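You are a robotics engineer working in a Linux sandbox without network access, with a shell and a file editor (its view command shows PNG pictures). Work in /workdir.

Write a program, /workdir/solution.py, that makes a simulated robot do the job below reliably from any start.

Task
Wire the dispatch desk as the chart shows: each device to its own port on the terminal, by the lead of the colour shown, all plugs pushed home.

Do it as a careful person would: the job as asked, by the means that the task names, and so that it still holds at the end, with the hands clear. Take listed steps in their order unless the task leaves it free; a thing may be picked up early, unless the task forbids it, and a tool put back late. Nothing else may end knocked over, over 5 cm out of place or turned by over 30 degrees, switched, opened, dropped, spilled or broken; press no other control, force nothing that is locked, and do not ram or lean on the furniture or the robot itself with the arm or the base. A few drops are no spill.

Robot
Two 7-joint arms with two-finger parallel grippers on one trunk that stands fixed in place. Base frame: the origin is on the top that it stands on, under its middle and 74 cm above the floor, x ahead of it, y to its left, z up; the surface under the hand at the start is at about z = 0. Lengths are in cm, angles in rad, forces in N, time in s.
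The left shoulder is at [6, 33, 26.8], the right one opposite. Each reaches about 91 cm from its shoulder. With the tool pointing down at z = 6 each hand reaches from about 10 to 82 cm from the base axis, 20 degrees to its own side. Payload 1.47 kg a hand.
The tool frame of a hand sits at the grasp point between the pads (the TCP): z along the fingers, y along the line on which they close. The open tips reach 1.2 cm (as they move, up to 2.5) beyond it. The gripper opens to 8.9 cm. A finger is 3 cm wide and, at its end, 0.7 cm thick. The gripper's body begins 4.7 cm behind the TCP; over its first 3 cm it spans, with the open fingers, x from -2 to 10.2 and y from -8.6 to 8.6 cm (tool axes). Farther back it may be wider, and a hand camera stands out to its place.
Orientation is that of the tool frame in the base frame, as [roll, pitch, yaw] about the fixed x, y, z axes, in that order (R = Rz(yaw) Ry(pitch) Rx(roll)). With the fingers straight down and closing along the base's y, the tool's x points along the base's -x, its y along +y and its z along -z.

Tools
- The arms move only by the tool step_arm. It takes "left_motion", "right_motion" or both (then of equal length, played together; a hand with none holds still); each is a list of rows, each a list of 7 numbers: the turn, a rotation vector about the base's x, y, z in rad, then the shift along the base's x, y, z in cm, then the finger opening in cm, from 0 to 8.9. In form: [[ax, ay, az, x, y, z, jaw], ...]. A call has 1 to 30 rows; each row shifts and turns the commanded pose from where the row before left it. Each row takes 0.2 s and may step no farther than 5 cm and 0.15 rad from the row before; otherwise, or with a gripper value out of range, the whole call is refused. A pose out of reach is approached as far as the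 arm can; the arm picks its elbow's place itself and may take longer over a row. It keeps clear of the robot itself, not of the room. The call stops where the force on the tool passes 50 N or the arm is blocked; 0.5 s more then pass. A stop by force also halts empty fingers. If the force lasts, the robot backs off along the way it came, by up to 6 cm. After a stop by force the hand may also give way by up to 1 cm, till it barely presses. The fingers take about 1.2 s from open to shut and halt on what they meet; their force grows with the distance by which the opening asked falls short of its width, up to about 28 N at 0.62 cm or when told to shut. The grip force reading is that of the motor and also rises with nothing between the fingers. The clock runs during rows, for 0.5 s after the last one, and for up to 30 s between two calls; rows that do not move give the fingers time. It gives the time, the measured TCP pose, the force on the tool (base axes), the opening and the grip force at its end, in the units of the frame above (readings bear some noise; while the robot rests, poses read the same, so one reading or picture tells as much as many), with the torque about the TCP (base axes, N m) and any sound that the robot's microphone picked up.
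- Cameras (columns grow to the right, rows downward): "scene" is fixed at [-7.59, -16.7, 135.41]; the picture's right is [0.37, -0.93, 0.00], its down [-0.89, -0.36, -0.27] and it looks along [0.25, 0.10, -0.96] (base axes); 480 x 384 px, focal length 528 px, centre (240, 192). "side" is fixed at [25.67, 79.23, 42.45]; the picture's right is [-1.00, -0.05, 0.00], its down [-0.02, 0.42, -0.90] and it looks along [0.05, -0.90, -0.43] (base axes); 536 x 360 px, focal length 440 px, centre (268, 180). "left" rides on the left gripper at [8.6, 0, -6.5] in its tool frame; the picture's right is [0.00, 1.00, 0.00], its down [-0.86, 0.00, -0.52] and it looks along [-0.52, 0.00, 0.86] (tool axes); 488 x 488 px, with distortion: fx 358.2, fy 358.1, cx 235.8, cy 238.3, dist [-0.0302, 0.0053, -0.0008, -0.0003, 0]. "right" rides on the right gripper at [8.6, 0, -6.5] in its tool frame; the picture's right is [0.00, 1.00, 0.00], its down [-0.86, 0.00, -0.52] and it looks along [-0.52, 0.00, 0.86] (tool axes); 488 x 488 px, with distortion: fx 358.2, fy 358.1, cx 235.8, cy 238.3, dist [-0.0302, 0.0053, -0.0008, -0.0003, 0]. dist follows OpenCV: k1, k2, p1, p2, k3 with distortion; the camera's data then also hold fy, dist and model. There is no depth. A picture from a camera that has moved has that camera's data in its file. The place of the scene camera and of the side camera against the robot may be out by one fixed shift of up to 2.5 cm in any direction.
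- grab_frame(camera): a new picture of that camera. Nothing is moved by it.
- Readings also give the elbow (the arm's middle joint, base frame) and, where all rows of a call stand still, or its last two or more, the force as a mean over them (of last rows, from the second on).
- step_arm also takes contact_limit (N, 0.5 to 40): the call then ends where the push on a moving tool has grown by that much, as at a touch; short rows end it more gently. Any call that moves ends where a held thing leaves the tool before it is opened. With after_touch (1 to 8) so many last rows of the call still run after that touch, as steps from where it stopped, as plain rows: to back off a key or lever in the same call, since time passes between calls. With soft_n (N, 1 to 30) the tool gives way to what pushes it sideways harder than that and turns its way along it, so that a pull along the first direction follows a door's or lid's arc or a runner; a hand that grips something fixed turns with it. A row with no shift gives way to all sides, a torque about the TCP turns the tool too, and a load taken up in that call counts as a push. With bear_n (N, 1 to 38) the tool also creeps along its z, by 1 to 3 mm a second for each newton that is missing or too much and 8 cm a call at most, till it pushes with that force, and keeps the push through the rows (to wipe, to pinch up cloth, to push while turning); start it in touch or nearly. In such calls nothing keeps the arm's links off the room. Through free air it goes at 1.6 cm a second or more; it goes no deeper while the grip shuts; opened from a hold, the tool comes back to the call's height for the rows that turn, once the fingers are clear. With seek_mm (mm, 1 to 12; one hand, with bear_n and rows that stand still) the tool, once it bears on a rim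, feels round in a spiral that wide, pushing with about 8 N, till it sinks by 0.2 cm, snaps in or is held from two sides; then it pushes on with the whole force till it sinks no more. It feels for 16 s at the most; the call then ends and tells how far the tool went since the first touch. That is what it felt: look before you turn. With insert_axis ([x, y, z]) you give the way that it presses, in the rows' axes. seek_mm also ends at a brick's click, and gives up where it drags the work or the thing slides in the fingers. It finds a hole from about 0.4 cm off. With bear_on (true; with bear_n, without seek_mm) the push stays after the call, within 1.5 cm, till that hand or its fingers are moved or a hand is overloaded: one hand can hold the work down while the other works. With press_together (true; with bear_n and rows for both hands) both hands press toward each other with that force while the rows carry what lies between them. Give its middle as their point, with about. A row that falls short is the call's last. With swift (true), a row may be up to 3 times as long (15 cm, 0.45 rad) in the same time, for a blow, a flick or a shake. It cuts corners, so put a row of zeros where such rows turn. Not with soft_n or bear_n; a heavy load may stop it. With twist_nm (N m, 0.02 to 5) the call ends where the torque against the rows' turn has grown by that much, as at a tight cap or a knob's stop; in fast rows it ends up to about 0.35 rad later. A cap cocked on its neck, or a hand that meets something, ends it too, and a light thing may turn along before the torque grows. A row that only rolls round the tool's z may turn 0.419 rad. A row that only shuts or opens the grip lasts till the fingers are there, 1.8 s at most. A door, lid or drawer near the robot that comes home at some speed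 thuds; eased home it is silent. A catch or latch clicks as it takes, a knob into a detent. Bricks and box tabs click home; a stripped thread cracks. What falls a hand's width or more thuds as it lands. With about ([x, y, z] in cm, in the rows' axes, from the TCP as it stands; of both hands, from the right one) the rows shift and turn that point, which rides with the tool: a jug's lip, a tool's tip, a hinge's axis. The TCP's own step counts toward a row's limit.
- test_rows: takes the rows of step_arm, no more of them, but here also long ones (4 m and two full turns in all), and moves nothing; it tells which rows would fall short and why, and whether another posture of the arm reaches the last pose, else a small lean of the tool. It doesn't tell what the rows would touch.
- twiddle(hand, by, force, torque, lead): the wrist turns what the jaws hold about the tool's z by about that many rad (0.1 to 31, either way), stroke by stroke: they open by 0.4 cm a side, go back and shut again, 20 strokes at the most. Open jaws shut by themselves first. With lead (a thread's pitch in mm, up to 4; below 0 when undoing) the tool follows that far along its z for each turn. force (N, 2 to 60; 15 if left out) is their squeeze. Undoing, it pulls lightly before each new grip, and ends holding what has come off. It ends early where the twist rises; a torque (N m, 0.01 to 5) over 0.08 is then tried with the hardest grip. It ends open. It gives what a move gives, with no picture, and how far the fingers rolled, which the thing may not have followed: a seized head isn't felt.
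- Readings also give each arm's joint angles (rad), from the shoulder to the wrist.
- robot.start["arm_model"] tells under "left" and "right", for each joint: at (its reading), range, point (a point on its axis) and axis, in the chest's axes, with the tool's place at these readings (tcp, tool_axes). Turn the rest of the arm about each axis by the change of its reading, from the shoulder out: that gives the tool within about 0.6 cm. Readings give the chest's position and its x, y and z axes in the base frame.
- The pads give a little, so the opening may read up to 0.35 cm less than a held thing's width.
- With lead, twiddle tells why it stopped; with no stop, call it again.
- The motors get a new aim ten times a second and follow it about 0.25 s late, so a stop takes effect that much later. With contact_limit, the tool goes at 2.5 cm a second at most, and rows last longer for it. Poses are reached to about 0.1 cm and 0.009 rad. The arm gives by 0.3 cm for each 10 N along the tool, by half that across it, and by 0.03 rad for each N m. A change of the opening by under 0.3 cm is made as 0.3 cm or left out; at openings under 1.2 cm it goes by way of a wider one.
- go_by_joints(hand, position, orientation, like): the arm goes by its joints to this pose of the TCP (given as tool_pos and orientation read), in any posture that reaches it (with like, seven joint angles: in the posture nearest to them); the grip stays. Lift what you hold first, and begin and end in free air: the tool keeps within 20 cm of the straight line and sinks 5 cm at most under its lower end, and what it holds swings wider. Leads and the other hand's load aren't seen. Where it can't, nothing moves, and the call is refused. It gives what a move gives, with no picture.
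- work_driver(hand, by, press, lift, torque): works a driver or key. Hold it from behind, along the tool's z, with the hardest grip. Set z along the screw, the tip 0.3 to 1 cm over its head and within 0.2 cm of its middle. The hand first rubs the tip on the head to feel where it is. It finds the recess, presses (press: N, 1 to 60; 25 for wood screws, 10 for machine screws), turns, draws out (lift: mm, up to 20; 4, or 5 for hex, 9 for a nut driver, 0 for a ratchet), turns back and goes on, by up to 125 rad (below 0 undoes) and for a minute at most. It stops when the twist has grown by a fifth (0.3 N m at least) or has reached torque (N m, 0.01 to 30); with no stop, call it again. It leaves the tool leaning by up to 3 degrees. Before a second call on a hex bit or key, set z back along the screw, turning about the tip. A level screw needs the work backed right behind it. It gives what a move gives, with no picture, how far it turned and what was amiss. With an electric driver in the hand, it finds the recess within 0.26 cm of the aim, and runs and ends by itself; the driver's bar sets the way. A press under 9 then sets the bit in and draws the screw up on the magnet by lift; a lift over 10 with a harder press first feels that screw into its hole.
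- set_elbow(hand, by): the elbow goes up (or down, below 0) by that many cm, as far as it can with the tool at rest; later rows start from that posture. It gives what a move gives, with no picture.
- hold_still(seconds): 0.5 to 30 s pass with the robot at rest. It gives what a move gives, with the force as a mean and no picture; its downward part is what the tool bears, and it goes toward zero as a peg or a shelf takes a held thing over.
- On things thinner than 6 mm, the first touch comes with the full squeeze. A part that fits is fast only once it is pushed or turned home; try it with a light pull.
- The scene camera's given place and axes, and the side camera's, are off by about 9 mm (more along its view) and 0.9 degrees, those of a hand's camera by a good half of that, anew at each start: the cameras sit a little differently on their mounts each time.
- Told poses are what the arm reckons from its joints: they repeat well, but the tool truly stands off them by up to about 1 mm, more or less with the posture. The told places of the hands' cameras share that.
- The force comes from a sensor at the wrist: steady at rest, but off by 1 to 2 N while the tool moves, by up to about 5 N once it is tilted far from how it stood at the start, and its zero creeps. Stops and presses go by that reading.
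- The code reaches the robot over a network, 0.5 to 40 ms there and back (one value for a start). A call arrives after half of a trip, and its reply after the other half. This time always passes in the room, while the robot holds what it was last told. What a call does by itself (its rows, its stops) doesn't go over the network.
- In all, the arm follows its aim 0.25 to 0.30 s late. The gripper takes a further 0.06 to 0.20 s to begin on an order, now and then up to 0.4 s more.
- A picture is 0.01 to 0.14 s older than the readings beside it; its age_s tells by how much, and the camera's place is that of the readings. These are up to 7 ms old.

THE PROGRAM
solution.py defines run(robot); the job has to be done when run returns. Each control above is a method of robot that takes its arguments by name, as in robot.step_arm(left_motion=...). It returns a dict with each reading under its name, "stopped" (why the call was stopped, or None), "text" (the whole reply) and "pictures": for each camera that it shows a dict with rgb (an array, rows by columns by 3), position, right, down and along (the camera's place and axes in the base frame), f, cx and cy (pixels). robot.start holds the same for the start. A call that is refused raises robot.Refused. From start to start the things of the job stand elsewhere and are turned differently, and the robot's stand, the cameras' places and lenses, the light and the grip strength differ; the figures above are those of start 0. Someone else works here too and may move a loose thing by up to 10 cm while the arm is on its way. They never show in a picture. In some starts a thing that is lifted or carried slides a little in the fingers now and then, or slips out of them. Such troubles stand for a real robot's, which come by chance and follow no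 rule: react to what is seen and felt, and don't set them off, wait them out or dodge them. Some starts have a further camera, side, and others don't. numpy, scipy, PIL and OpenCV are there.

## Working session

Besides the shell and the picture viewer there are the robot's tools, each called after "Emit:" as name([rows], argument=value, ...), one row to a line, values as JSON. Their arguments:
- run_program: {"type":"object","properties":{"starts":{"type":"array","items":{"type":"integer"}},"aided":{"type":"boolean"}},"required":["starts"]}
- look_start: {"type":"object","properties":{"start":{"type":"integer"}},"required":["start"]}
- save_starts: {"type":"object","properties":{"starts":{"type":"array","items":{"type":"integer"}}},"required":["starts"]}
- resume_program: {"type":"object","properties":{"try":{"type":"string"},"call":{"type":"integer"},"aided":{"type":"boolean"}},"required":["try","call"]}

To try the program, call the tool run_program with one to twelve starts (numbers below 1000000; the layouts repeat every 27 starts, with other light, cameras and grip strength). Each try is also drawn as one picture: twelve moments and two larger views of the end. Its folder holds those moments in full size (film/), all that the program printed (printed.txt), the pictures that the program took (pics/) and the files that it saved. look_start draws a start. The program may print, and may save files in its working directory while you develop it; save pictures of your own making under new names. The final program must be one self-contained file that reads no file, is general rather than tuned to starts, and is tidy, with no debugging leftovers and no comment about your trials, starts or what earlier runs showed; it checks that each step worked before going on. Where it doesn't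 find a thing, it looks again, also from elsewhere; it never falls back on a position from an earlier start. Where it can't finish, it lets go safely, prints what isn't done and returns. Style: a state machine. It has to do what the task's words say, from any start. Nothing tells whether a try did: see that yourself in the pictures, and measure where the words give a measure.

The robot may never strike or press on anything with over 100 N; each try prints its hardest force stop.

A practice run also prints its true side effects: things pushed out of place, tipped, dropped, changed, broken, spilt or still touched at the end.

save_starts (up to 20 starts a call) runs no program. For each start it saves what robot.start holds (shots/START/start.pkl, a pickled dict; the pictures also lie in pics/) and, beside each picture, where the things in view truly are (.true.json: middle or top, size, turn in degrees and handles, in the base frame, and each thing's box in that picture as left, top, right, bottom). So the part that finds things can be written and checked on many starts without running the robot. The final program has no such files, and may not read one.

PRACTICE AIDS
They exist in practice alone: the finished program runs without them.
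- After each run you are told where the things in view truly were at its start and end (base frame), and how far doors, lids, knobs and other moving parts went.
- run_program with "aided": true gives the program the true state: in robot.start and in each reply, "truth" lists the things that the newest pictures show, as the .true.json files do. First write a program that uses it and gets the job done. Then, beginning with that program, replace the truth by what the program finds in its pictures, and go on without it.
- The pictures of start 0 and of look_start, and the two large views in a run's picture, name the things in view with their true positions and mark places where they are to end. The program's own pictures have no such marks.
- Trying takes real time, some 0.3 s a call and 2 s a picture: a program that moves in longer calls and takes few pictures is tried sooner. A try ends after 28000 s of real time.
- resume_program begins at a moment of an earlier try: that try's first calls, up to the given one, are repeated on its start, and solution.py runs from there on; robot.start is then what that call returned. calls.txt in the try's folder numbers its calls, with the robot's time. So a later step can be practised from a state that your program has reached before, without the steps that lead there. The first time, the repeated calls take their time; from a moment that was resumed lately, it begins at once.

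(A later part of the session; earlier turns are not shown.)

View /tmp/s80.png

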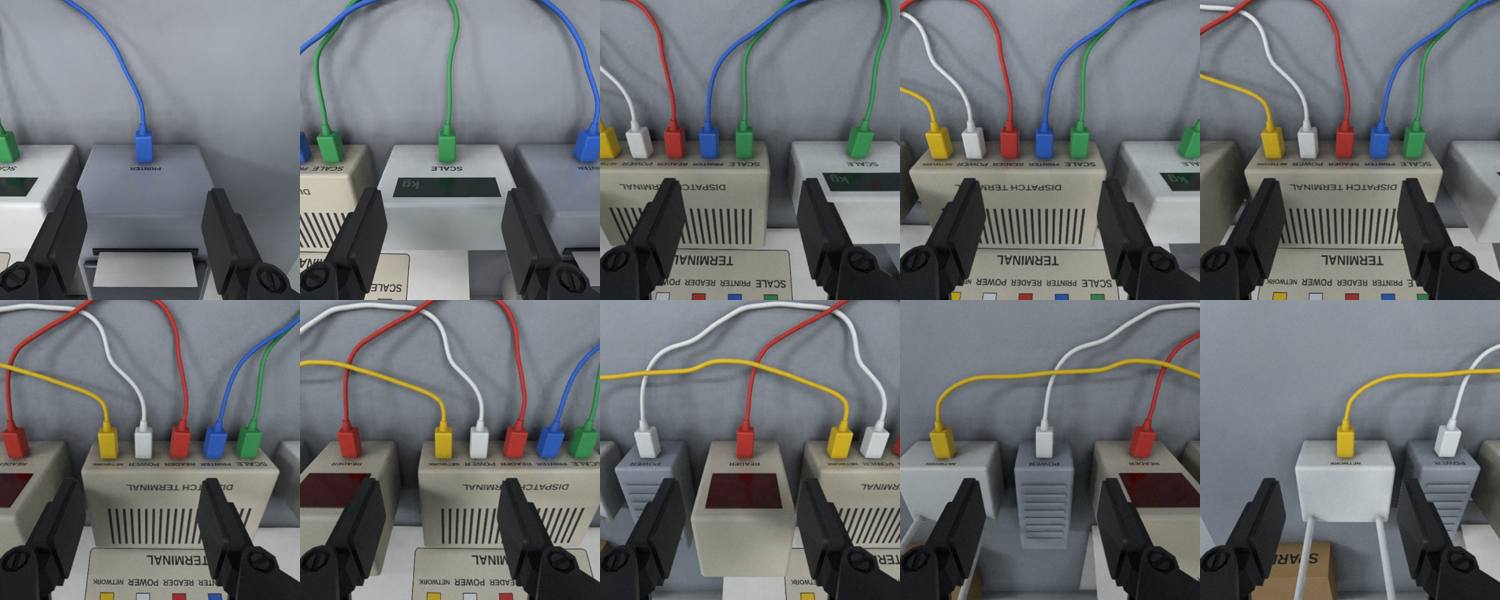

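Emit:
run_program(starts=[83,99,162,88,89,90,91,92,93,94,95,96])

```text
start 83: the program ran to its end; ended at 811 s after 467 calls; force stops 0; side effects: none; picture: runs/044_start83/film.png
truly, at the start (base frame, cm): blue lead middle [33.3, -4.3, 0.3]; blue plug middle [31.2, 19.0, 0.8], turned 5.0 degrees; blue plug middle [35.3, -27.7, 0.8], turned -175.0 degrees; green lead middle [17.7, -26.2, 0.3]; green plug middle [21.3, -8.6, 0.8], turned -11.0 degrees; green plug middle [14.1, -43.8, 0.8], turned 169.0 degrees; red lead middle [29.5, 18.5, 0.4]; red plug middle [25.4, 35.9, 0.8], turned 16.0 degrees; red plug middle [35.5, 1.4, 0.8], turned -164.0 degrees; white lead middle [25.8, -23.3, 0.3]; white plug middle [27.1, -3.9, 0.8], turned -4.0 degrees; white plug middle [24.4, -42.7, 0.8], turned 176.0 degrees; yellow lead middle [16.6, 22.8, 0.3]; yellow plug middle [15.9, 42.4, 0.8], turned 2.0 degrees; yellow plug middle [17.2, 3.1, 0.8], turned -178.0 degrees; wiring chart middle [63.2, -1.7, 13.3], turned -93.0 degrees
truly, at the end (base frame, cm): blue lead middle [27.5, 16.9, 1.5]; blue plug middle [37.4, 31.4, 3.4], turned -89.0 degrees; blue plug middle [37.4, 1.6, 3.5], turned -90.0 degrees; green lead middle [28.1, 11.9, 1.7]; green plug middle [37.4, 17.0, 3.4], turned -90.0 degrees; green plug middle [37.4, 5.2, 3.4], turned -89.0 degrees; red lead middle [28.5, -9.7, 1.8]; red plug middle [37.3, -2.0, 3.5], turned -91.0 degrees; red plug middle [37.4, -18.9, 3.4], turned -93.0 degrees; white lead middle [28.9, -16.8, 1.5]; white plug middle [37.4, -5.6, 3.4], turned -90.0 degrees; white plug middle [37.5, -29.0, 3.4], turned -90.0 degrees; yellow lead middle [31.4, -24.3, 2.8]; yellow plug middle [37.6, -9.2,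 3.4], turned -90.0 degrees; yellow plug middle [37.6, -39.5, 3.4], turned -91.0 degrees
All plugs are home.

start 99: the program ran to its end; ended at 1532 s after 924 calls; force stops 0; side effects: none; picture: runs/044_start99/film.png
truly, at the start (base frame, cm): blue lead middle [27.9, -1.4, 0.5]; blue plug middle [28.7, 22.0, 0.8], turned -2.0 degrees; blue plug middle [26.7, -24.7, 0.8], turned 178.0 degrees; green lead middle [17.5, -24.6, 0.3]; green plug middle [14.7, -6.8, 0.8], turned 9.0 degrees; green plug middle [20.3, -42.3, 0.8], turned -171.0 degrees; red lead middle [27.7, 9.6, 0.3]; red plug middle [23.3, 26.5, 0.8], turned 4.0 degrees; red plug middle [33.9, -7.0, 0.8], turned -164.0 degrees; white lead middle [28.6, -17.5, 0.3]; white plug middle [24.0, 1.4, 0.8], turned 14.0 degrees; white plug middle [31.3, -36.5, 0.8], turned -176.0 degrees; yellow lead middle [27.9, 29.3, 0.3]; yellow plug middle [23.1, 48.4, 0.8], turned 14.0 degrees; yellow plug middle [32.8, 10.3, 0.8], turned -166.0 degrees; wiring chart middle [62.9, -3.5, 13.3], turned -91.0 degrees
truly, at the end (base frame, cm): blue lead middle [29.3, 14.3, 3.0]; blue plug middle [37.4, 1.6, 3.5], turned 90.0 degrees; blue plug middle [37.4, 31.5, 3.4], turned 90.0 degrees; green lead middle [28.1, 12.0, 1.6]; green plug middle [37.4, 17.1, 3.4], turned -92.0 degrees; green plug middle [37.4, 5.2, 3.4], turned -89.0 degrees; red lead middle [29.4, -7.9, 1.8]; red plug middle [37.4, -1.9, 3.3], turned -92.0 degrees; red plug middle [37.4, -18.9, 3.4], turned -91.0 degrees; white lead middle [29.0, -16.5, 1.4]; white plug middle [37.4, -5.6, 3.3], turned -89.0 degrees; white plug middle [37.5, -29.0, 3.4], turned -90.0 degrees; yellow lead middle [31.8, -24.0, 2.7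]; yellow plug middle [37.6, -9.2, 3.3], turned -89.0 degrees; yellow plug middle [37.6, -39.4, 3.4], turned -91.0 degrees
All plugs are home.

start 162: the program ran to its end; ended at 876 s after 495 calls; force stops 0; side effects: none; picture: runs/044_start162/film.png
truly, at the start (base frame, cm): blue lead middle [33.5, -5.5, 0.5]; blue plug middle [35.4, 17.7, 0.8], turned -6.0 degrees; blue plug middle [30.3, -28.5, 0.8], turned 171.0 degrees; green lead middle [17.1, -25.1, 0.3]; green plug middle [14.7, -7.3, 0.8], turned 8.0 degrees; green plug middle [19.5, -42.9, 0.8], turned -172.0 degrees; red lead middle [34.5, 8.3, 0.3]; red plug middle [32.4, 26.0, 0.8], turned 6.0 degrees; red plug middle [36.4, -9.5, 0.8], turned -175.0 degrees; white lead middle [32.3, -16.5, 0.3]; white plug middle [31.5, 2.5, 0.8], turned -6.0 degrees; white plug middle [32.6, -35.4, 0.8], turned 170.0 degrees; yellow lead middle [21.5, 15.0, 0.3]; yellow plug middle [22.7, 34.6, 0.8], turned -4.0 degrees; yellow plug middle [20.2, -4.6, 0.8], turned 176.0 degrees; wiring chart middle [64.2, -3.5, 13.3], turned -92.0 degrees
truly, at the end (base frame, cm): blue lead middle [27.6, 16.9, 1.4]; blue plug middle [37.4, 31.5, 3.4], turned -89.0 degrees; blue plug middle [37.4, 1.6, 3.4], turned -91.0 degrees; green lead middle [28.1, 12.0, 1.7]; green plug middle [37.4, 17.0, 3.4], turned -91.0 degrees; green plug middle [37.4, 5.2, 3.4], turned -89.0 degrees; red lead middle [28.6, -9.8, 2.1]; red plug middle [37.4, -2.0, 3.5], turned -90.0 degrees; red plug middle [37.4, -19.0, 3.4], turned -91.0 degrees; white lead middle [28.9, -16.9, 1.5]; white plug middle [37.5, -5.6, 3.4], turned -89.0 degrees; white plug middle [37.5, -29.0, 3.4], turned -90.0 degrees; yellow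 lead middle [31.4, -24.3, 2.6]; yellow plug middle [37.6, -9.2, 3.4], turned -89.0 degrees; yellow plug middle [37.6, -39.4, 3.4], turned -91.0 degrees
All plugs are home.

start 88: the program ran to its end; ended at 756 s after 418 calls; force stops 0; side effects: none; picture: runs/044_start88/film.png
truly, at the start (base frame, cm): blue lead middle [30.4, -14.0, 0.3]; blue plug middle [29.1, 9.4, 0.8], turned 3.0 degrees; blue plug middle [31.6, -37.4, 0.8], turned -177.0 degrees; green lead middle [31.2, -42.2, 0.3]; green plug middle [28.4, -24.5, 0.8], turned 9.0 degrees; green plug middle [34.0, -59.9, 0.8], turned -171.0 degrees; red lead middle [13.9, 1.1, 0.6]; red plug middle [10.2, 18.5, 0.8], turned 11.0 degrees; red plug middle [21.3, -15.1, 0.9], turned -141.0 degrees; white lead middle [18.0, -25.6, 0.3]; white plug middle [17.1, -6.2, 0.8], turned 3.0 degrees; white plug middle [19.0, -45.1, 0.8], turned -177.0 degrees; yellow lead middle [22.4, 8.0, 0.3]; yellow plug middle [19.9, 27.5, 0.8], turned 7.0 degrees; yellow plug middle [25.0, -11.5, 0.8], turned -173.0 degrees; wiring chart middle [63.5, -13.7, 13.3], turned -91.0 degrees
truly, at the end (base frame, cm): blue lead middle [27.6, 7.0, 1.4]; blue plug middle [37.4, 21.5, 3.4], turned -90.0 degrees; blue plug middle [37.4, -8.4, 3.4], turned -90.0 degrees; green lead middle [28.0, 1.5, 1.8]; green plug middle [37.4, 7.0, 3.4], turned -91.0 degrees; green plug middle [37.4, -4.8, 3.5], turned -88.0 degrees; red lead middle [28.8, -19.6, 1.7]; red plug middle [37.4, -12.0, 3.4], turned -90.0 degrees; red plug middle [37.5, -29.0, 3.4], turned -90.0 degrees; white lead middle [28.9, -26.8, 1.7]; white plug middle [37.5, -15.6, 3.4], turned -90.0 degrees; white plug middle [37.5, -39.0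, 3.4], turned -90.0 degrees; yellow lead middle [31.6, -34.2, 2.3]; yellow plug middle [37.7, -19.2, 3.4], turned -90.0 degrees; yellow plug middle [37.6, -49.4, 3.4], turned -91.0 degrees
All plugs are home.

start 89: the program ran to its end; ended at 1249 s after 744 calls; force stops 1, the hardest at 50 N; side effects: none; picture: runs/044_start89/film.png
truly, at the start (base frame, cm): blue lead middle [34.7, -10.7, 0.3]; blue plug middle [35.0, 12.6, 0.8], turned -2.0 degrees; blue plug middle [34.5, -34.1, 0.8], turned 174.0 degrees; green lead middle [33.1, -23.2, 0.3]; green plug middle [34.7, -5.4, 0.8], turned -8.0 degrees; green plug middle [32.5, -41.1, 0.8], turned 177.0 degrees; red lead middle [30.8, 24.1, 0.3]; red plug middle [36.0, 41.3, 0.8], turned -17.0 degrees; red plug middle [25.4, 7.0, 0.8], turned 163.0 degrees; white lead middle [20.5, -24.2, 0.3]; white plug middle [24.7, -5.2, 0.8], turned -12.0 degrees; white plug middle [16.4, -43.2, 0.8], turned 168.0 degrees; yellow lead middle [19.5, 24.5, 0.3]; yellow plug middle [19.3, 44.1, 0.8], turned 1.0 degrees; yellow plug middle [19.7, 4.9, 0.8], turned -179.0 degrees; wiring chart middle [63.8, -0.7, 13.3], turned -87.0 degrees
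truly, at the end (base frame, cm): blue lead middle [27.6, 16.9, 1.2]; blue plug middle [37.4, 31.4, 3.4], turned -88.0 degrees; blue plug middle [37.4, 1.6, 3.4], turned -91.0 degrees; green lead middle [31.1, 6.8, 2.4]; green plug middle [37.4, 17.0, 3.4], turned -89.0 degrees; green plug middle [37.4, 5.2, 3.4], turned -89.0 degrees; red lead middle [28.7, -9.3, 1.4]; red plug middle [37.4, -2.0, 3.3], turned -91.0 degrees; red plug middle [37.4, -18.9, 3.3], turned -92.0 degrees; white lead middle [32.4, -13.3, 3.0]; white plug middle [37.4, -5.5, 3.4], turned -93.0 degrees; white plug middle [37.5, -28.9, 3.4], turned -91.0 degrees; yellow lead middle [31.5, -24.2, 2.8]; yellow plug middle [37.6, -9.2, 3.5], turned -90.0 degrees; yellow plug middle [37.7, -39.5, 3.4], turned -91.0 degrees
All plugs are home.

start 90: the program ran to its end; ended at 795 s after 462 calls; force stops 0; side effects: none; picture: runs/044_start90/film.png
truly, at the start (base frame, cm): blue lead middle [31.7, 20.9, 0.3]; blue plug middle [30.5, 44.3, 0.8], turned 3.0 degrees; blue plug middle [33.1, -2.5, 0.8], turned -177.0 degrees; green lead middle [11.8, -0.2, 0.3]; green plug middle [13.4, 17.7, 0.8], turned -5.0 degrees; green plug middle [10.2, -18.1, 0.8], turned 175.0 degrees; red lead middle [33.7, 37.3, 0.3]; red plug middle [33.7, 55.2, 0.8], turned 0.0 degrees; red plug middle [33.7, 19.3, 0.8], turned -179.0 degrees; white lead middle [30.6, -10.4, 0.3]; white plug middle [26.2, 8.6, 0.8], turned 13.0 degrees; white plug middle [34.9, -29.4, 0.8], turned -167.0 degrees; yellow lead middle [18.3, 46.7, 0.3]; yellow plug middle [18.7, 66.3, 0.8], turned -1.0 degrees; yellow plug middle [17.9, 27.1, 0.8], turned 179.0 degrees; wiring chart middle [62.8, 16.3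, 13.3], turned -94.0 degrees
truly, at the end (base frame, cm): blue lead middle [27.6, 36.9, 1.4]; blue plug middle [37.4, 51.5, 3.4], turned -89.0 degrees; blue plug middle [37.4, 21.6, 3.4], turned -90.0 degrees; green lead middle [28.1, 32.0, 1.8]; green plug middle [37.4, 37.0, 3.4], turned -90.0 degrees; green plug middle [37.4, 25.2, 3.5], turned -90.0 degrees; red lead middle [28.6, 10.3, 1.8]; red plug middle [37.4, 17.9, 3.4], turned -87.0 degrees; red plug middle [37.4, 1.0, 3.4], turned -91.0 degrees; white lead middle [28.9, 3.1, 1.5]; white plug middle [37.4, 14.4, 3.4], turned -89.0 degrees; white plug middle [37.5, -9.0, 3.4], turned -90.0 degrees; yellow lead middle [31.4, -4.2, 2.8]; yellow plug middle [37.6, 10.8, 3.4], turned -91.0 degrees; yellow plug middle [37.6, -19.4, 3.4], turned -92.0 degrees
All plugs are home.

start 91: the program ran to its end; ended at 671 s after 389 calls; force stops 1, the hardest at 50 N; side effects: none; picture: runs/044_start91/film.png
truly, at the start (base frame, cm): blue lead middle [29.2, 3.5, 0.3]; blue plug middle [27.5, 26.9, 0.8], turned 4.0 degrees; blue plug middle [30.9, -19.9, 0.8], turned -176.0 degrees; green lead middle [17.8, -27.3, 0.3]; green plug middle [17.4, -9.4, 0.8], turned 1.0 degrees; green plug middle [18.2, -45.3, 0.8], turned -179.0 degrees; red lead middle [14.5, 14.2, 0.3]; red plug middle [15.7, 32.1, 0.8], turned -4.0 degrees; red plug middle [13.3, -3.8, 0.8], turned 176.0 degrees; white lead middle [28.2, -24.7, 0.3]; white plug middle [24.0, -5.7, 0.8], turned 12.0 degrees; white plug middle [32.4, -43.7, 0.8], turned -168.0 degrees; yellow lead middle [22.4, 24.1, 0.3]; yellow plug middle [25.0, 43.6, 0.8], turned -8.0 degrees; yellow plug middle [19.7, 4.7, 0.8], turned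 172.0 degrees; wiring chart middle [62.9, 0.6, 13.3], turned -85.0 degrees
truly, at the end (base frame, cm): blue lead middle [27.6, 16.9, 1.4]; blue plug middle [37.4, 31.5, 3.4], turned -89.0 degrees; blue plug middle [37.4, 1.6, 3.4], turned -91.0 degrees; green lead middle [28.1, 11.9, 1.7]; green plug middle [37.4, 17.1, 3.4], turned -91.0 degrees; green plug middle [37.4, 5.2, 3.4], turned -88.0 degrees; red lead middle [28.6, -9.8, 2.1]; red plug middle [37.4, -2.0, 3.5], turned -90.0 degrees; red plug middle [37.4, -19.0, 3.4], turned -91.0 degrees; white lead middle [28.9, -16.8, 1.5]; white plug middle [37.4, -5.6, 3.4], turned -91.0 degrees; white plug middle [37.5, -29.0, 3.5], turned -90.0 degrees; yellow lead middle [31.4, -24.3, 2.7]; yellow plug middle [37.6, -9.2, 3.4], turned -90.0 degrees; yellow plug middle [37.7, -39.4, 3.4], turned -91.0 degrees
All plugs are home.

start 92: the program ran to its end; ended at 1027 s after 560 calls; force stops 0; side effects: none; picture: runs/044_start92/film.png
truly, at the start (base frame, cm): blue lead middle [33.5, -14.2, 0.3]; blue plug middle [35.3, 9.2, 0.8], turned -4.0 degrees; blue plug middle [31.7, -37.5, 0.8], turned 176.0 degrees; green lead middle [24.1, -35.8, 0.3]; green plug middle [20.8, -18.2, 0.8], turned 11.0 degrees; green plug middle [27.3, -53.5, 0.8], turned -169.0 degrees; red lead middle [29.1, 24.3, 0.3]; red plug middle [31.6, 42.1, 0.8], turned -8.0 degrees; red plug middle [26.6, 6.5, 0.8], turned 172.0 degrees; white lead middle [15.7, -18.9, 0.3]; white plug middle [12.7, 0.3, 0.8], turned 9.0 degrees; white plug middle [18.7, -38.2, 0.8], turned -171.0 degrees; yellow lead middle [19.2, 26.8, 0.3]; yellow plug middle [23.8, 45.9, 0.8], turned -14.0 degrees; yellow plug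 middle [14.6, 7.7, 0.8], turned 166.0 degrees; wiring chart middle [62.5, -1.8, 13.3], turned -92.0 degrees
truly, at the end (base frame, cm): blue lead middle [27.6, 16.8, 1.4]; blue plug middle [37.4, 31.5, 3.4], turned -90.0 degrees; blue plug middle [37.4, 1.6, 3.4], turned -90.0 degrees; green lead middle [28.1, 12.0, 1.7]; green plug middle [37.4, 17.0, 3.4], turned -90.0 degrees; green plug middle [37.4, 5.2, 3.4], turned -90.0 degrees; red lead middle [28.7, -9.5, 1.6]; red plug middle [37.4, -2.0, 3.4], turned -90.0 degrees; red plug middle [37.4, -18.9, 3.4], turned -92.0 degrees; white lead middle [28.9, -16.8, 1.7]; white plug middle [37.4, -5.6, 3.5], turned -90.0 degrees; white plug middle [37.5, -29.0, 3.4], turned -90.0 degrees; yellow lead middle [31.3, -24.3, 2.8]; yellow plug middle [37.6, -9.2, 3.5], turned -89.0 degrees; yellow plug middle [37.7, -39.4, 3.4], turned -91.0 degrees
All plugs are home.

start 93: the program ran to its end; ended at 746 s after 435 calls; force stops 1, the hardest at 50 N; side effects: none; picture: runs/044_start93/film.png
truly, at the start (base frame, cm): blue lead middle [32.6, -7.6, 0.3]; blue plug middle [32.3, 15.9, 0.8], turned 1.0 degrees; blue plug middle [32.9, -31.0, 0.8], turned -179.0 degrees; green lead middle [18.6, -20.0, 0.3]; green plug middle [16.5, -2.2, 0.8], turned 7.0 degrees; green plug middle [20.7, -37.9, 0.8], turned -173.0 degrees; red lead middle [18.2, 10.9, 0.8]; red plug middle [14.2, 28.4, 0.8], turned 10.0 degrees; red plug middle [20.7, -6.9, 0.8], turned -170.0 degrees; white lead middle [30.9, -25.1, 0.3]; white plug middle [33.9, -5.9, 0.8], turned -9.0 degrees; white plug middle [27.8, -44.3, 0.8], turned 171.0 degrees; yellow lead middle [22.8, 25.5, 0.3]; yellow plug middle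 [26.1, 44.9, 0.8], turned -10.0 degrees; yellow plug middle [19.6, 6.1, 0.8], turned 170.0 degrees; wiring chart middle [64.0, -4.7, 13.3], turned -87.0 degrees
truly, at the end (base frame, cm): blue lead middle [27.4, 16.8, 1.4]; blue plug middle [37.4, 31.4, 3.4], turned -88.0 degrees; blue plug middle [37.4, 1.7, 3.4], turned -92.0 degrees; green lead middle [28.1, 12.0, 1.8]; green plug middle [37.4, 17.0, 3.4], turned -90.0 degrees; green plug middle [37.4, 5.2, 3.5], turned -89.0 degrees; red lead middle [29.0, -11.2, 2.1]; red plug middle [37.4, -1.9, 3.4], turned -93.0 degrees; red plug middle [37.4, -19.0, 3.4], turned -89.0 degrees; white lead middle [28.9, -16.8, 1.6]; white plug middle [37.4, -5.6, 3.4], turned -90.0 degrees; white plug middle [37.5, -29.0, 3.4], turned -90.0 degrees; yellow lead middle [31.4, -24.3, 2.9]; yellow plug middle [37.7, -9.2, 3.4], turned -90.0 degrees; yellow plug middle [37.6, -39.5, 3.4], turned -90.0 degrees
All plugs are home.

start 94: the program ran to its end; ended at 1183 s after 669 calls; force stops 0; side effects: none; picture: runs/044_start94/film.png
truly, at the start (base frame, cm): blue lead middle [32.2, 7.8, 0.3]; blue plug middle [31.3, 31.0, 0.8], turned 3.0 degrees; blue plug middle [33.8, -15.5, 0.8], turned -176.0 degrees; green lead middle [17.6, -27.3, 0.3]; green plug middle [21.1, -9.7, 0.8], turned -11.0 degrees; green plug middle [14.1, -44.9, 0.8], turned 169.0 degrees; red lead middle [26.1, 27.2, 0.4]; red plug middle [28.1, 44.9, 0.8], turned -7.0 degrees; red plug middle [24.5, 9.3, 0.8], turned 174.0 degrees; white lead middle [32.6, -16.7, 0.3]; white plug middle [31.7, 2.7, 0.8], turned 3.0 degrees; white plug middle [33.9, -36.1, 0.8], turned -177.0 degrees; yellow lead middle [27.8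, 30.0, 0.4]; yellow plug middle [23.2, 48.9, 0.8], turned 7.0 degrees; yellow plug middle [34.7, 11.7, 0.8], turned -159.0 degrees; wiring chart middle [62.9, -1.6, 13.3], turned -92.0 degrees
truly, at the end (base frame, cm): blue lead middle [31.7, 17.8, 1.2]; blue plug middle [37.4, 31.6, 3.4], turned -92.0 degrees; blue plug middle [37.4, 1.6, 3.4], turned -89.0 degrees; green lead middle [28.1, 12.0, 1.7]; green plug middle [37.4, 17.1, 3.4], turned -91.0 degrees; green plug middle [37.4, 5.2, 3.4], turned -90.0 degrees; red lead middle [28.9, -11.3, 1.6]; red plug middle [37.4, -2.0, 3.4], turned 90.0 degrees; red plug middle [37.4, -19.1, 3.4], turned -87.0 degrees; white lead middle [28.8, -16.9, 2.1]; white plug middle [37.5, -5.6, 3.4], turned -90.0 degrees; white plug middle [37.4, -29.0, 3.5], turned -90.0 degrees; yellow lead middle [31.4, -24.3, 2.9]; yellow plug middle [37.7, -9.2, 3.4], turned -90.0 degrees; yellow plug middle [37.7, -39.5, 3.4], turned -90.0 degrees
All plugs are home.

start 95: the program ran to its end; ended at 1105 s after 657 calls; force stops 0; side effects: none; picture: runs/044_start95/film.png
truly, at the start (base frame, cm): blue lead middle [33.4, -11.0, 0.3]; blue plug middle [30.7, 12.3, 0.8], turned 7.0 degrees; blue plug middle [36.1, -34.3, 0.8], turned -173.0 degrees; green lead middle [15.8, -24.1, 0.3]; green plug middle [10.9, -6.8, 0.8], turned 16.0 degrees; green plug middle [20.7, -41.4, 0.8], turned -164.0 degrees; red lead middle [29.8, 18.3, 0.3]; red plug middle [25.4, 35.7, 0.8], turned 14.0 degrees; red plug middle [34.1, 0.9, 0.8], turned -166.0 degrees; white lead middle [22.1, -15.2, 0.3]; white plug middle [15.5, 3.1, 0.8], turned 20.0 degrees; white plug middle [28.6, -33.5, 0.8], turned -160.0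 degrees; yellow lead middle [18.5, 16.8, 0.3]; yellow plug middle [15.6, 36.2, 0.8], turned 9.0 degrees; yellow plug middle [21.5, -2.6, 0.8], turned -171.0 degrees; wiring chart middle [64.5, -3.6, 13.3], turned -89.0 degrees
truly, at the end (base frame, cm): blue lead middle [27.6, 16.7, 1.4]; blue plug middle [37.4, 31.4, 3.4], turned -88.0 degrees; blue plug middle [37.4, 1.6, 3.4], turned -90.0 degrees; green lead middle [28.1, 12.0, 1.8]; green plug middle [37.4, 17.1, 3.4], turned -91.0 degrees; green plug middle [37.4, 5.2, 3.5], turned -89.0 degrees; red lead middle [28.8, -10.8, 2.3]; red plug middle [37.4, -1.9, 3.4], turned -92.0 degrees; red plug middle [37.4, -19.0, 3.4], turned -90.0 degrees; white lead middle [29.2, -18.1, 1.7]; white plug middle [37.4, -5.6, 3.4], turned -89.0 degrees; white plug middle [37.5, -29.0, 3.4], turned -90.0 degrees; yellow lead middle [31.5, -24.3, 2.5]; yellow plug middle [37.6, -9.2, 3.4], turned -89.0 degrees; yellow plug middle [37.7, -39.4, 3.4], turned -91.0 degrees
All plugs are home.

start 96: the program ran to its end; ended at 951 s after 518 calls; force stops 1, the hardest at 50 N; side effects: none; picture: runs/044_start96/film.png
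truly, at the start (base frame, cm): blue lead middle [31.1, -5.8, 0.3]; blue plug middle [30.7, 17.7, 0.8], turned 1.0 degrees; blue plug middle [31.5, -29.2, 0.8], turned -179.0 degrees; green lead middle [16.5, -25.0, 0.4]; green plug middle [11.5, -7.8, 0.8], turned 16.0 degrees; green plug middle [21.3, -42.3, 0.8], turned -166.0 degrees; red lead middle [16.7, 7.1, 0.3]; red plug middle [16.5, 25.0, 0.8], turned 1.0 degrees; red plug middle [17.0, -10.9, 0.8], turned -179.0 degrees; white lead middle [21.2, -25.7, 0.3]; white plug middle [26.8, -7.0, 0.8], turned -17.0 degrees; white plug middle [15.7, -44.3, 0.8], turned 163.0 degrees; yellow lead middle [30.1, 24.1, 0.3]; yellow plug middle [26.9, 43.5, 0.8], turned 9.0 degrees; yellow plug middle [33.4, 4.7, 0.8], turned -171.0 degrees; wiring chart middle [62.9, -5.9, 13.3], turned -88.0 degrees
truly, at the end (base frame, cm): blue lead middle [27.5, 11.8, 1.4]; blue plug middle [37.4, 26.5, 3.4], turned -88.0 degrees; blue plug middle [37.4, -3.3, 3.4], turned -92.0 degrees; green lead middle [28.1, 6.6, 1.8]; green plug middle [37.4, 12.0, 3.4], turned -91.0 degrees; green plug middle [37.4, 0.2, 3.5], turned -89.0 degrees; red lead middle [28.5, -15.1, 1.9]; red plug middle [37.4, -7.0, 3.5], turned -89.0 degrees; red plug middle [37.4, -24.0, 3.4], turned -90.0 degrees; white lead middle [29.1, -21.4, 1.6]; white plug middle [37.5, -10.6, 3.4], turned -90.0 degrees; white plug middle [37.5, -34.0, 3.4], turned -90.0 degrees; yellow lead middle [31.4, -29.3, 2.8]; yellow plug middle [37.7, -14.2, 3.4], turned -90.0 degrees; yellow plug middle [37.7, -44.5, 3.4], turned -90.0 degrees
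All plugs are home.
```

```bash
cd /workdir; head -5 runs/044_start89/calls.txt | cut -c1-260; echo; cat runs/044_*/calls.txt | sed -E 's/[-0-9.]+//g' | cut -c1-170 | sort | uniq -c | sort -rn | head -50; ls runs/044_start89
```

```text
1 1.6 s go_by_joints
2 3.3 s go_by_joints
3 4.5 s step_arm
4 4.5 s grab_frame
5 4.5 s grab_frame

   3712   s step_arm
   1845   s grab_frame
    957   s go_by_joints
    224   s test_rows
calls.txt
film
film.png
pics
printed.txt
solution.py
```

```bash
cd /workdir && python3 - <<'E'
from PIL import Image, ImageDraw
import glob
runs=sorted(glob.glob('runs/044_*'))
W=Image.new('RGB',(6*300,4*300+0))
for k,r in enumerate(runs):
    fs=sorted(glob.glob(r+'/pics/*.png'),key=lambda f:int(f.split('/')[-1].split('_')[0]))[-10:]
    for j,f in enumerate((fs[4],fs[7])):
        im=Image.open(f).resize((300,300)); ImageDraw.Draw(im).text((4,286),r[9:],fill='yellow')
        W.paste(im,((k%3)*600+j*300,(k//3)*300))
W.save('/tmp/end44.png')
E
```

```text
(no output)
```

View /tmp/end44.png

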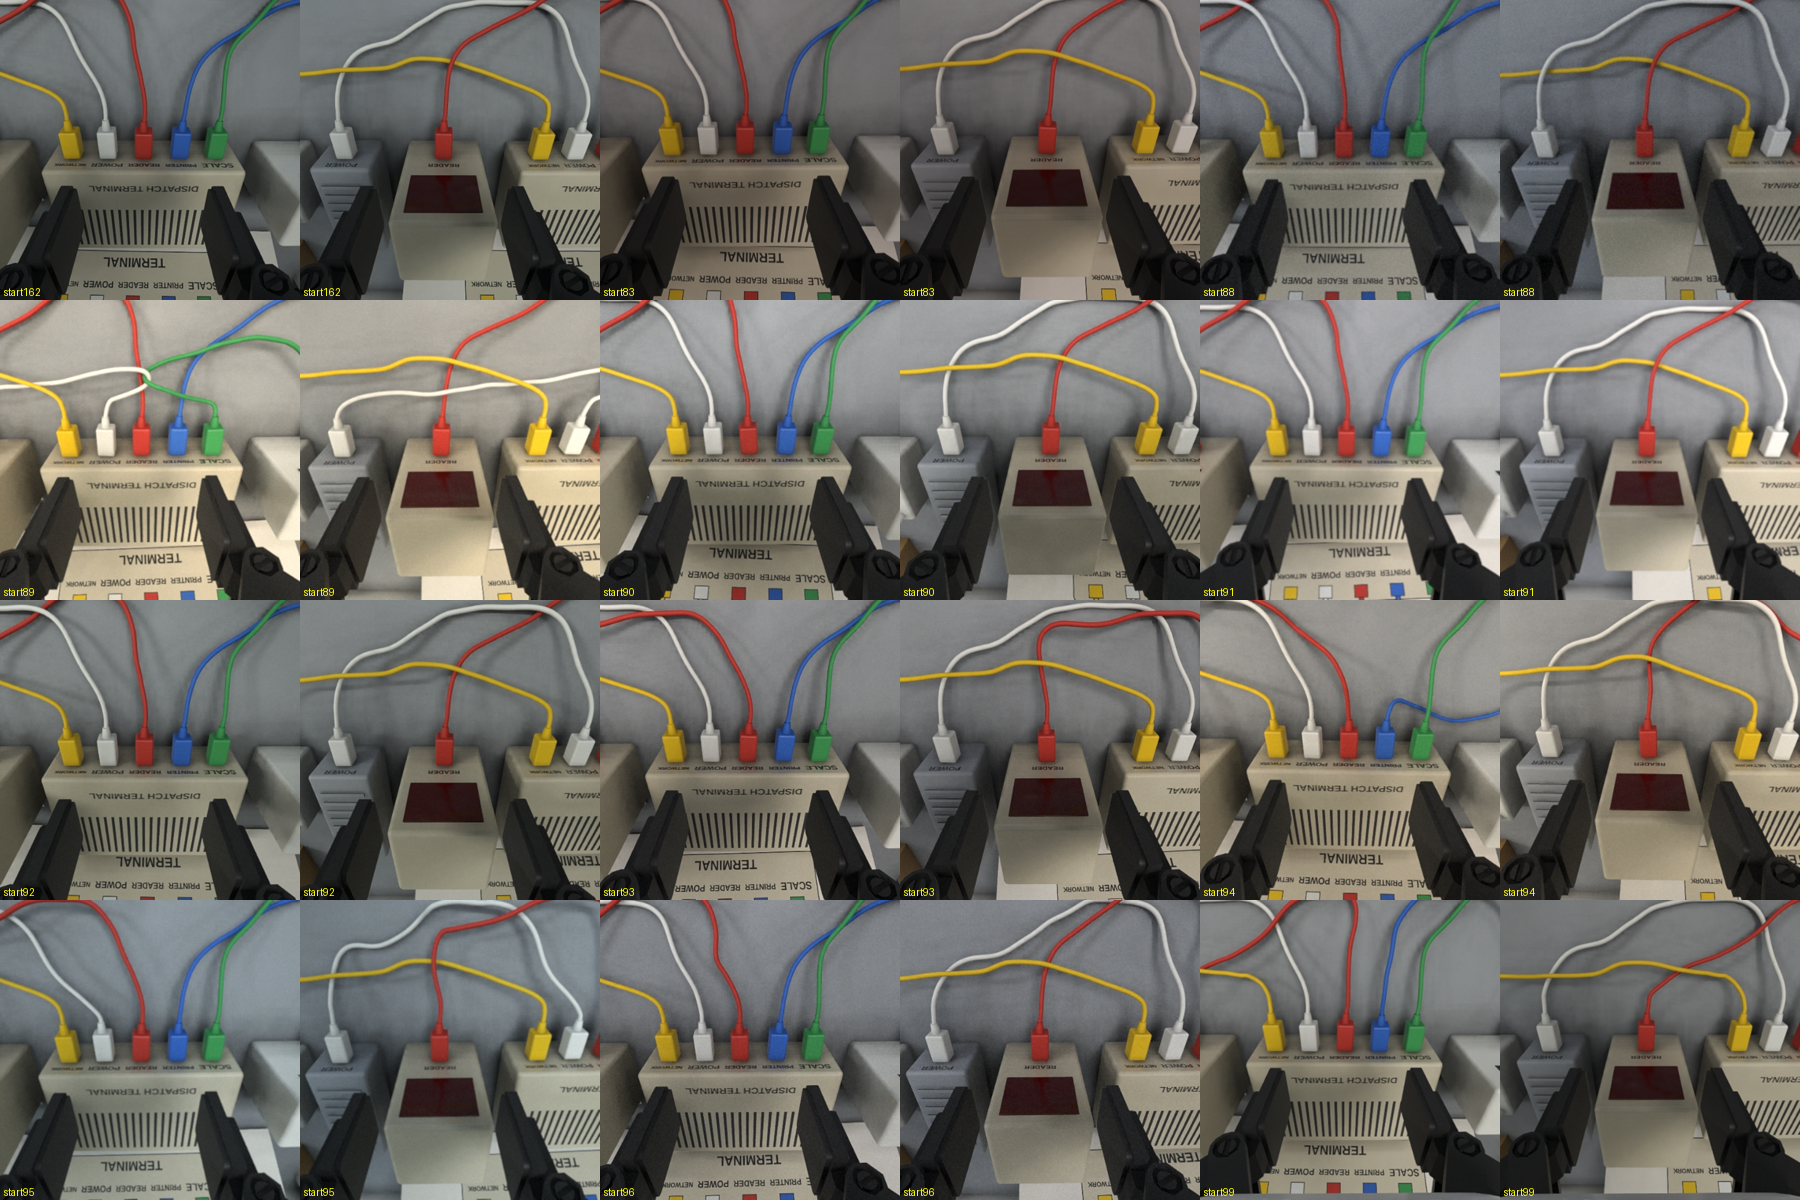

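```bash
cd /workdir && cmp solution.py runs/044_start96/solution.py && echo same; for r in runs/043_*; do echo "$r: $(tail -1 $r/printed.txt | grep -o '![a-z_>]*' | sort | uniq -c | tr -s ' \n' ' ')"; done; grep -ci thud runs/043_*/log.txt
```

```text
same
runs/043_start101:  1 !check>press 1 !nosnap 2 !plan>plan 1 !press>check 
runs/043_start104:  1 !carry>release 1 !stop 
runs/043_start73: 
runs/043_start75:  2 !carry>release 1 !carry>turn 2 !grip>release 1 !plan>plan 1 !stop 1 !turn>aim 
runs/043_start76:  1 !aim>put_down 1 !check>press 1 !nosnap 3 !plan>plan 1 !press>check 
runs/043_start79:  1 !check>press 3 !grip>release 1 !nosnap 1 !plan>plan 1 !press>check 1 !stop 
runs/043_start80:  3 !insert>aim 1 !insert>put_down 1 !plan>plan 
runs/043_start82: 
runs/043_start84:  1 !carry>turn 1 !grip>release 1 !insert>aim 1 !plan>plan 1 !turn>aim 
runs/043_start85:  1 !carry>release 1 !grip>release 1 !stop 
runs/043_start86: 
runs/043_start87:  2 !plan>plan 1 !stop 
runs/043_start101/log.txt:0
runs/043_start104/log.txt:0
runs/043_start73/log.txt:0
runs/043_start75/log.txt:0
runs/043_start76/log.txt:0
runs/043_start79/log.txt:0
runs/043_start80/log.txt:0
runs/043_start82/log.txt:0
runs/043_start84/log.txt:0
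runs/043_start85/log.txt:0
runs/043_start86/log.txt:0
runs/043_start87/log.txt:0
```

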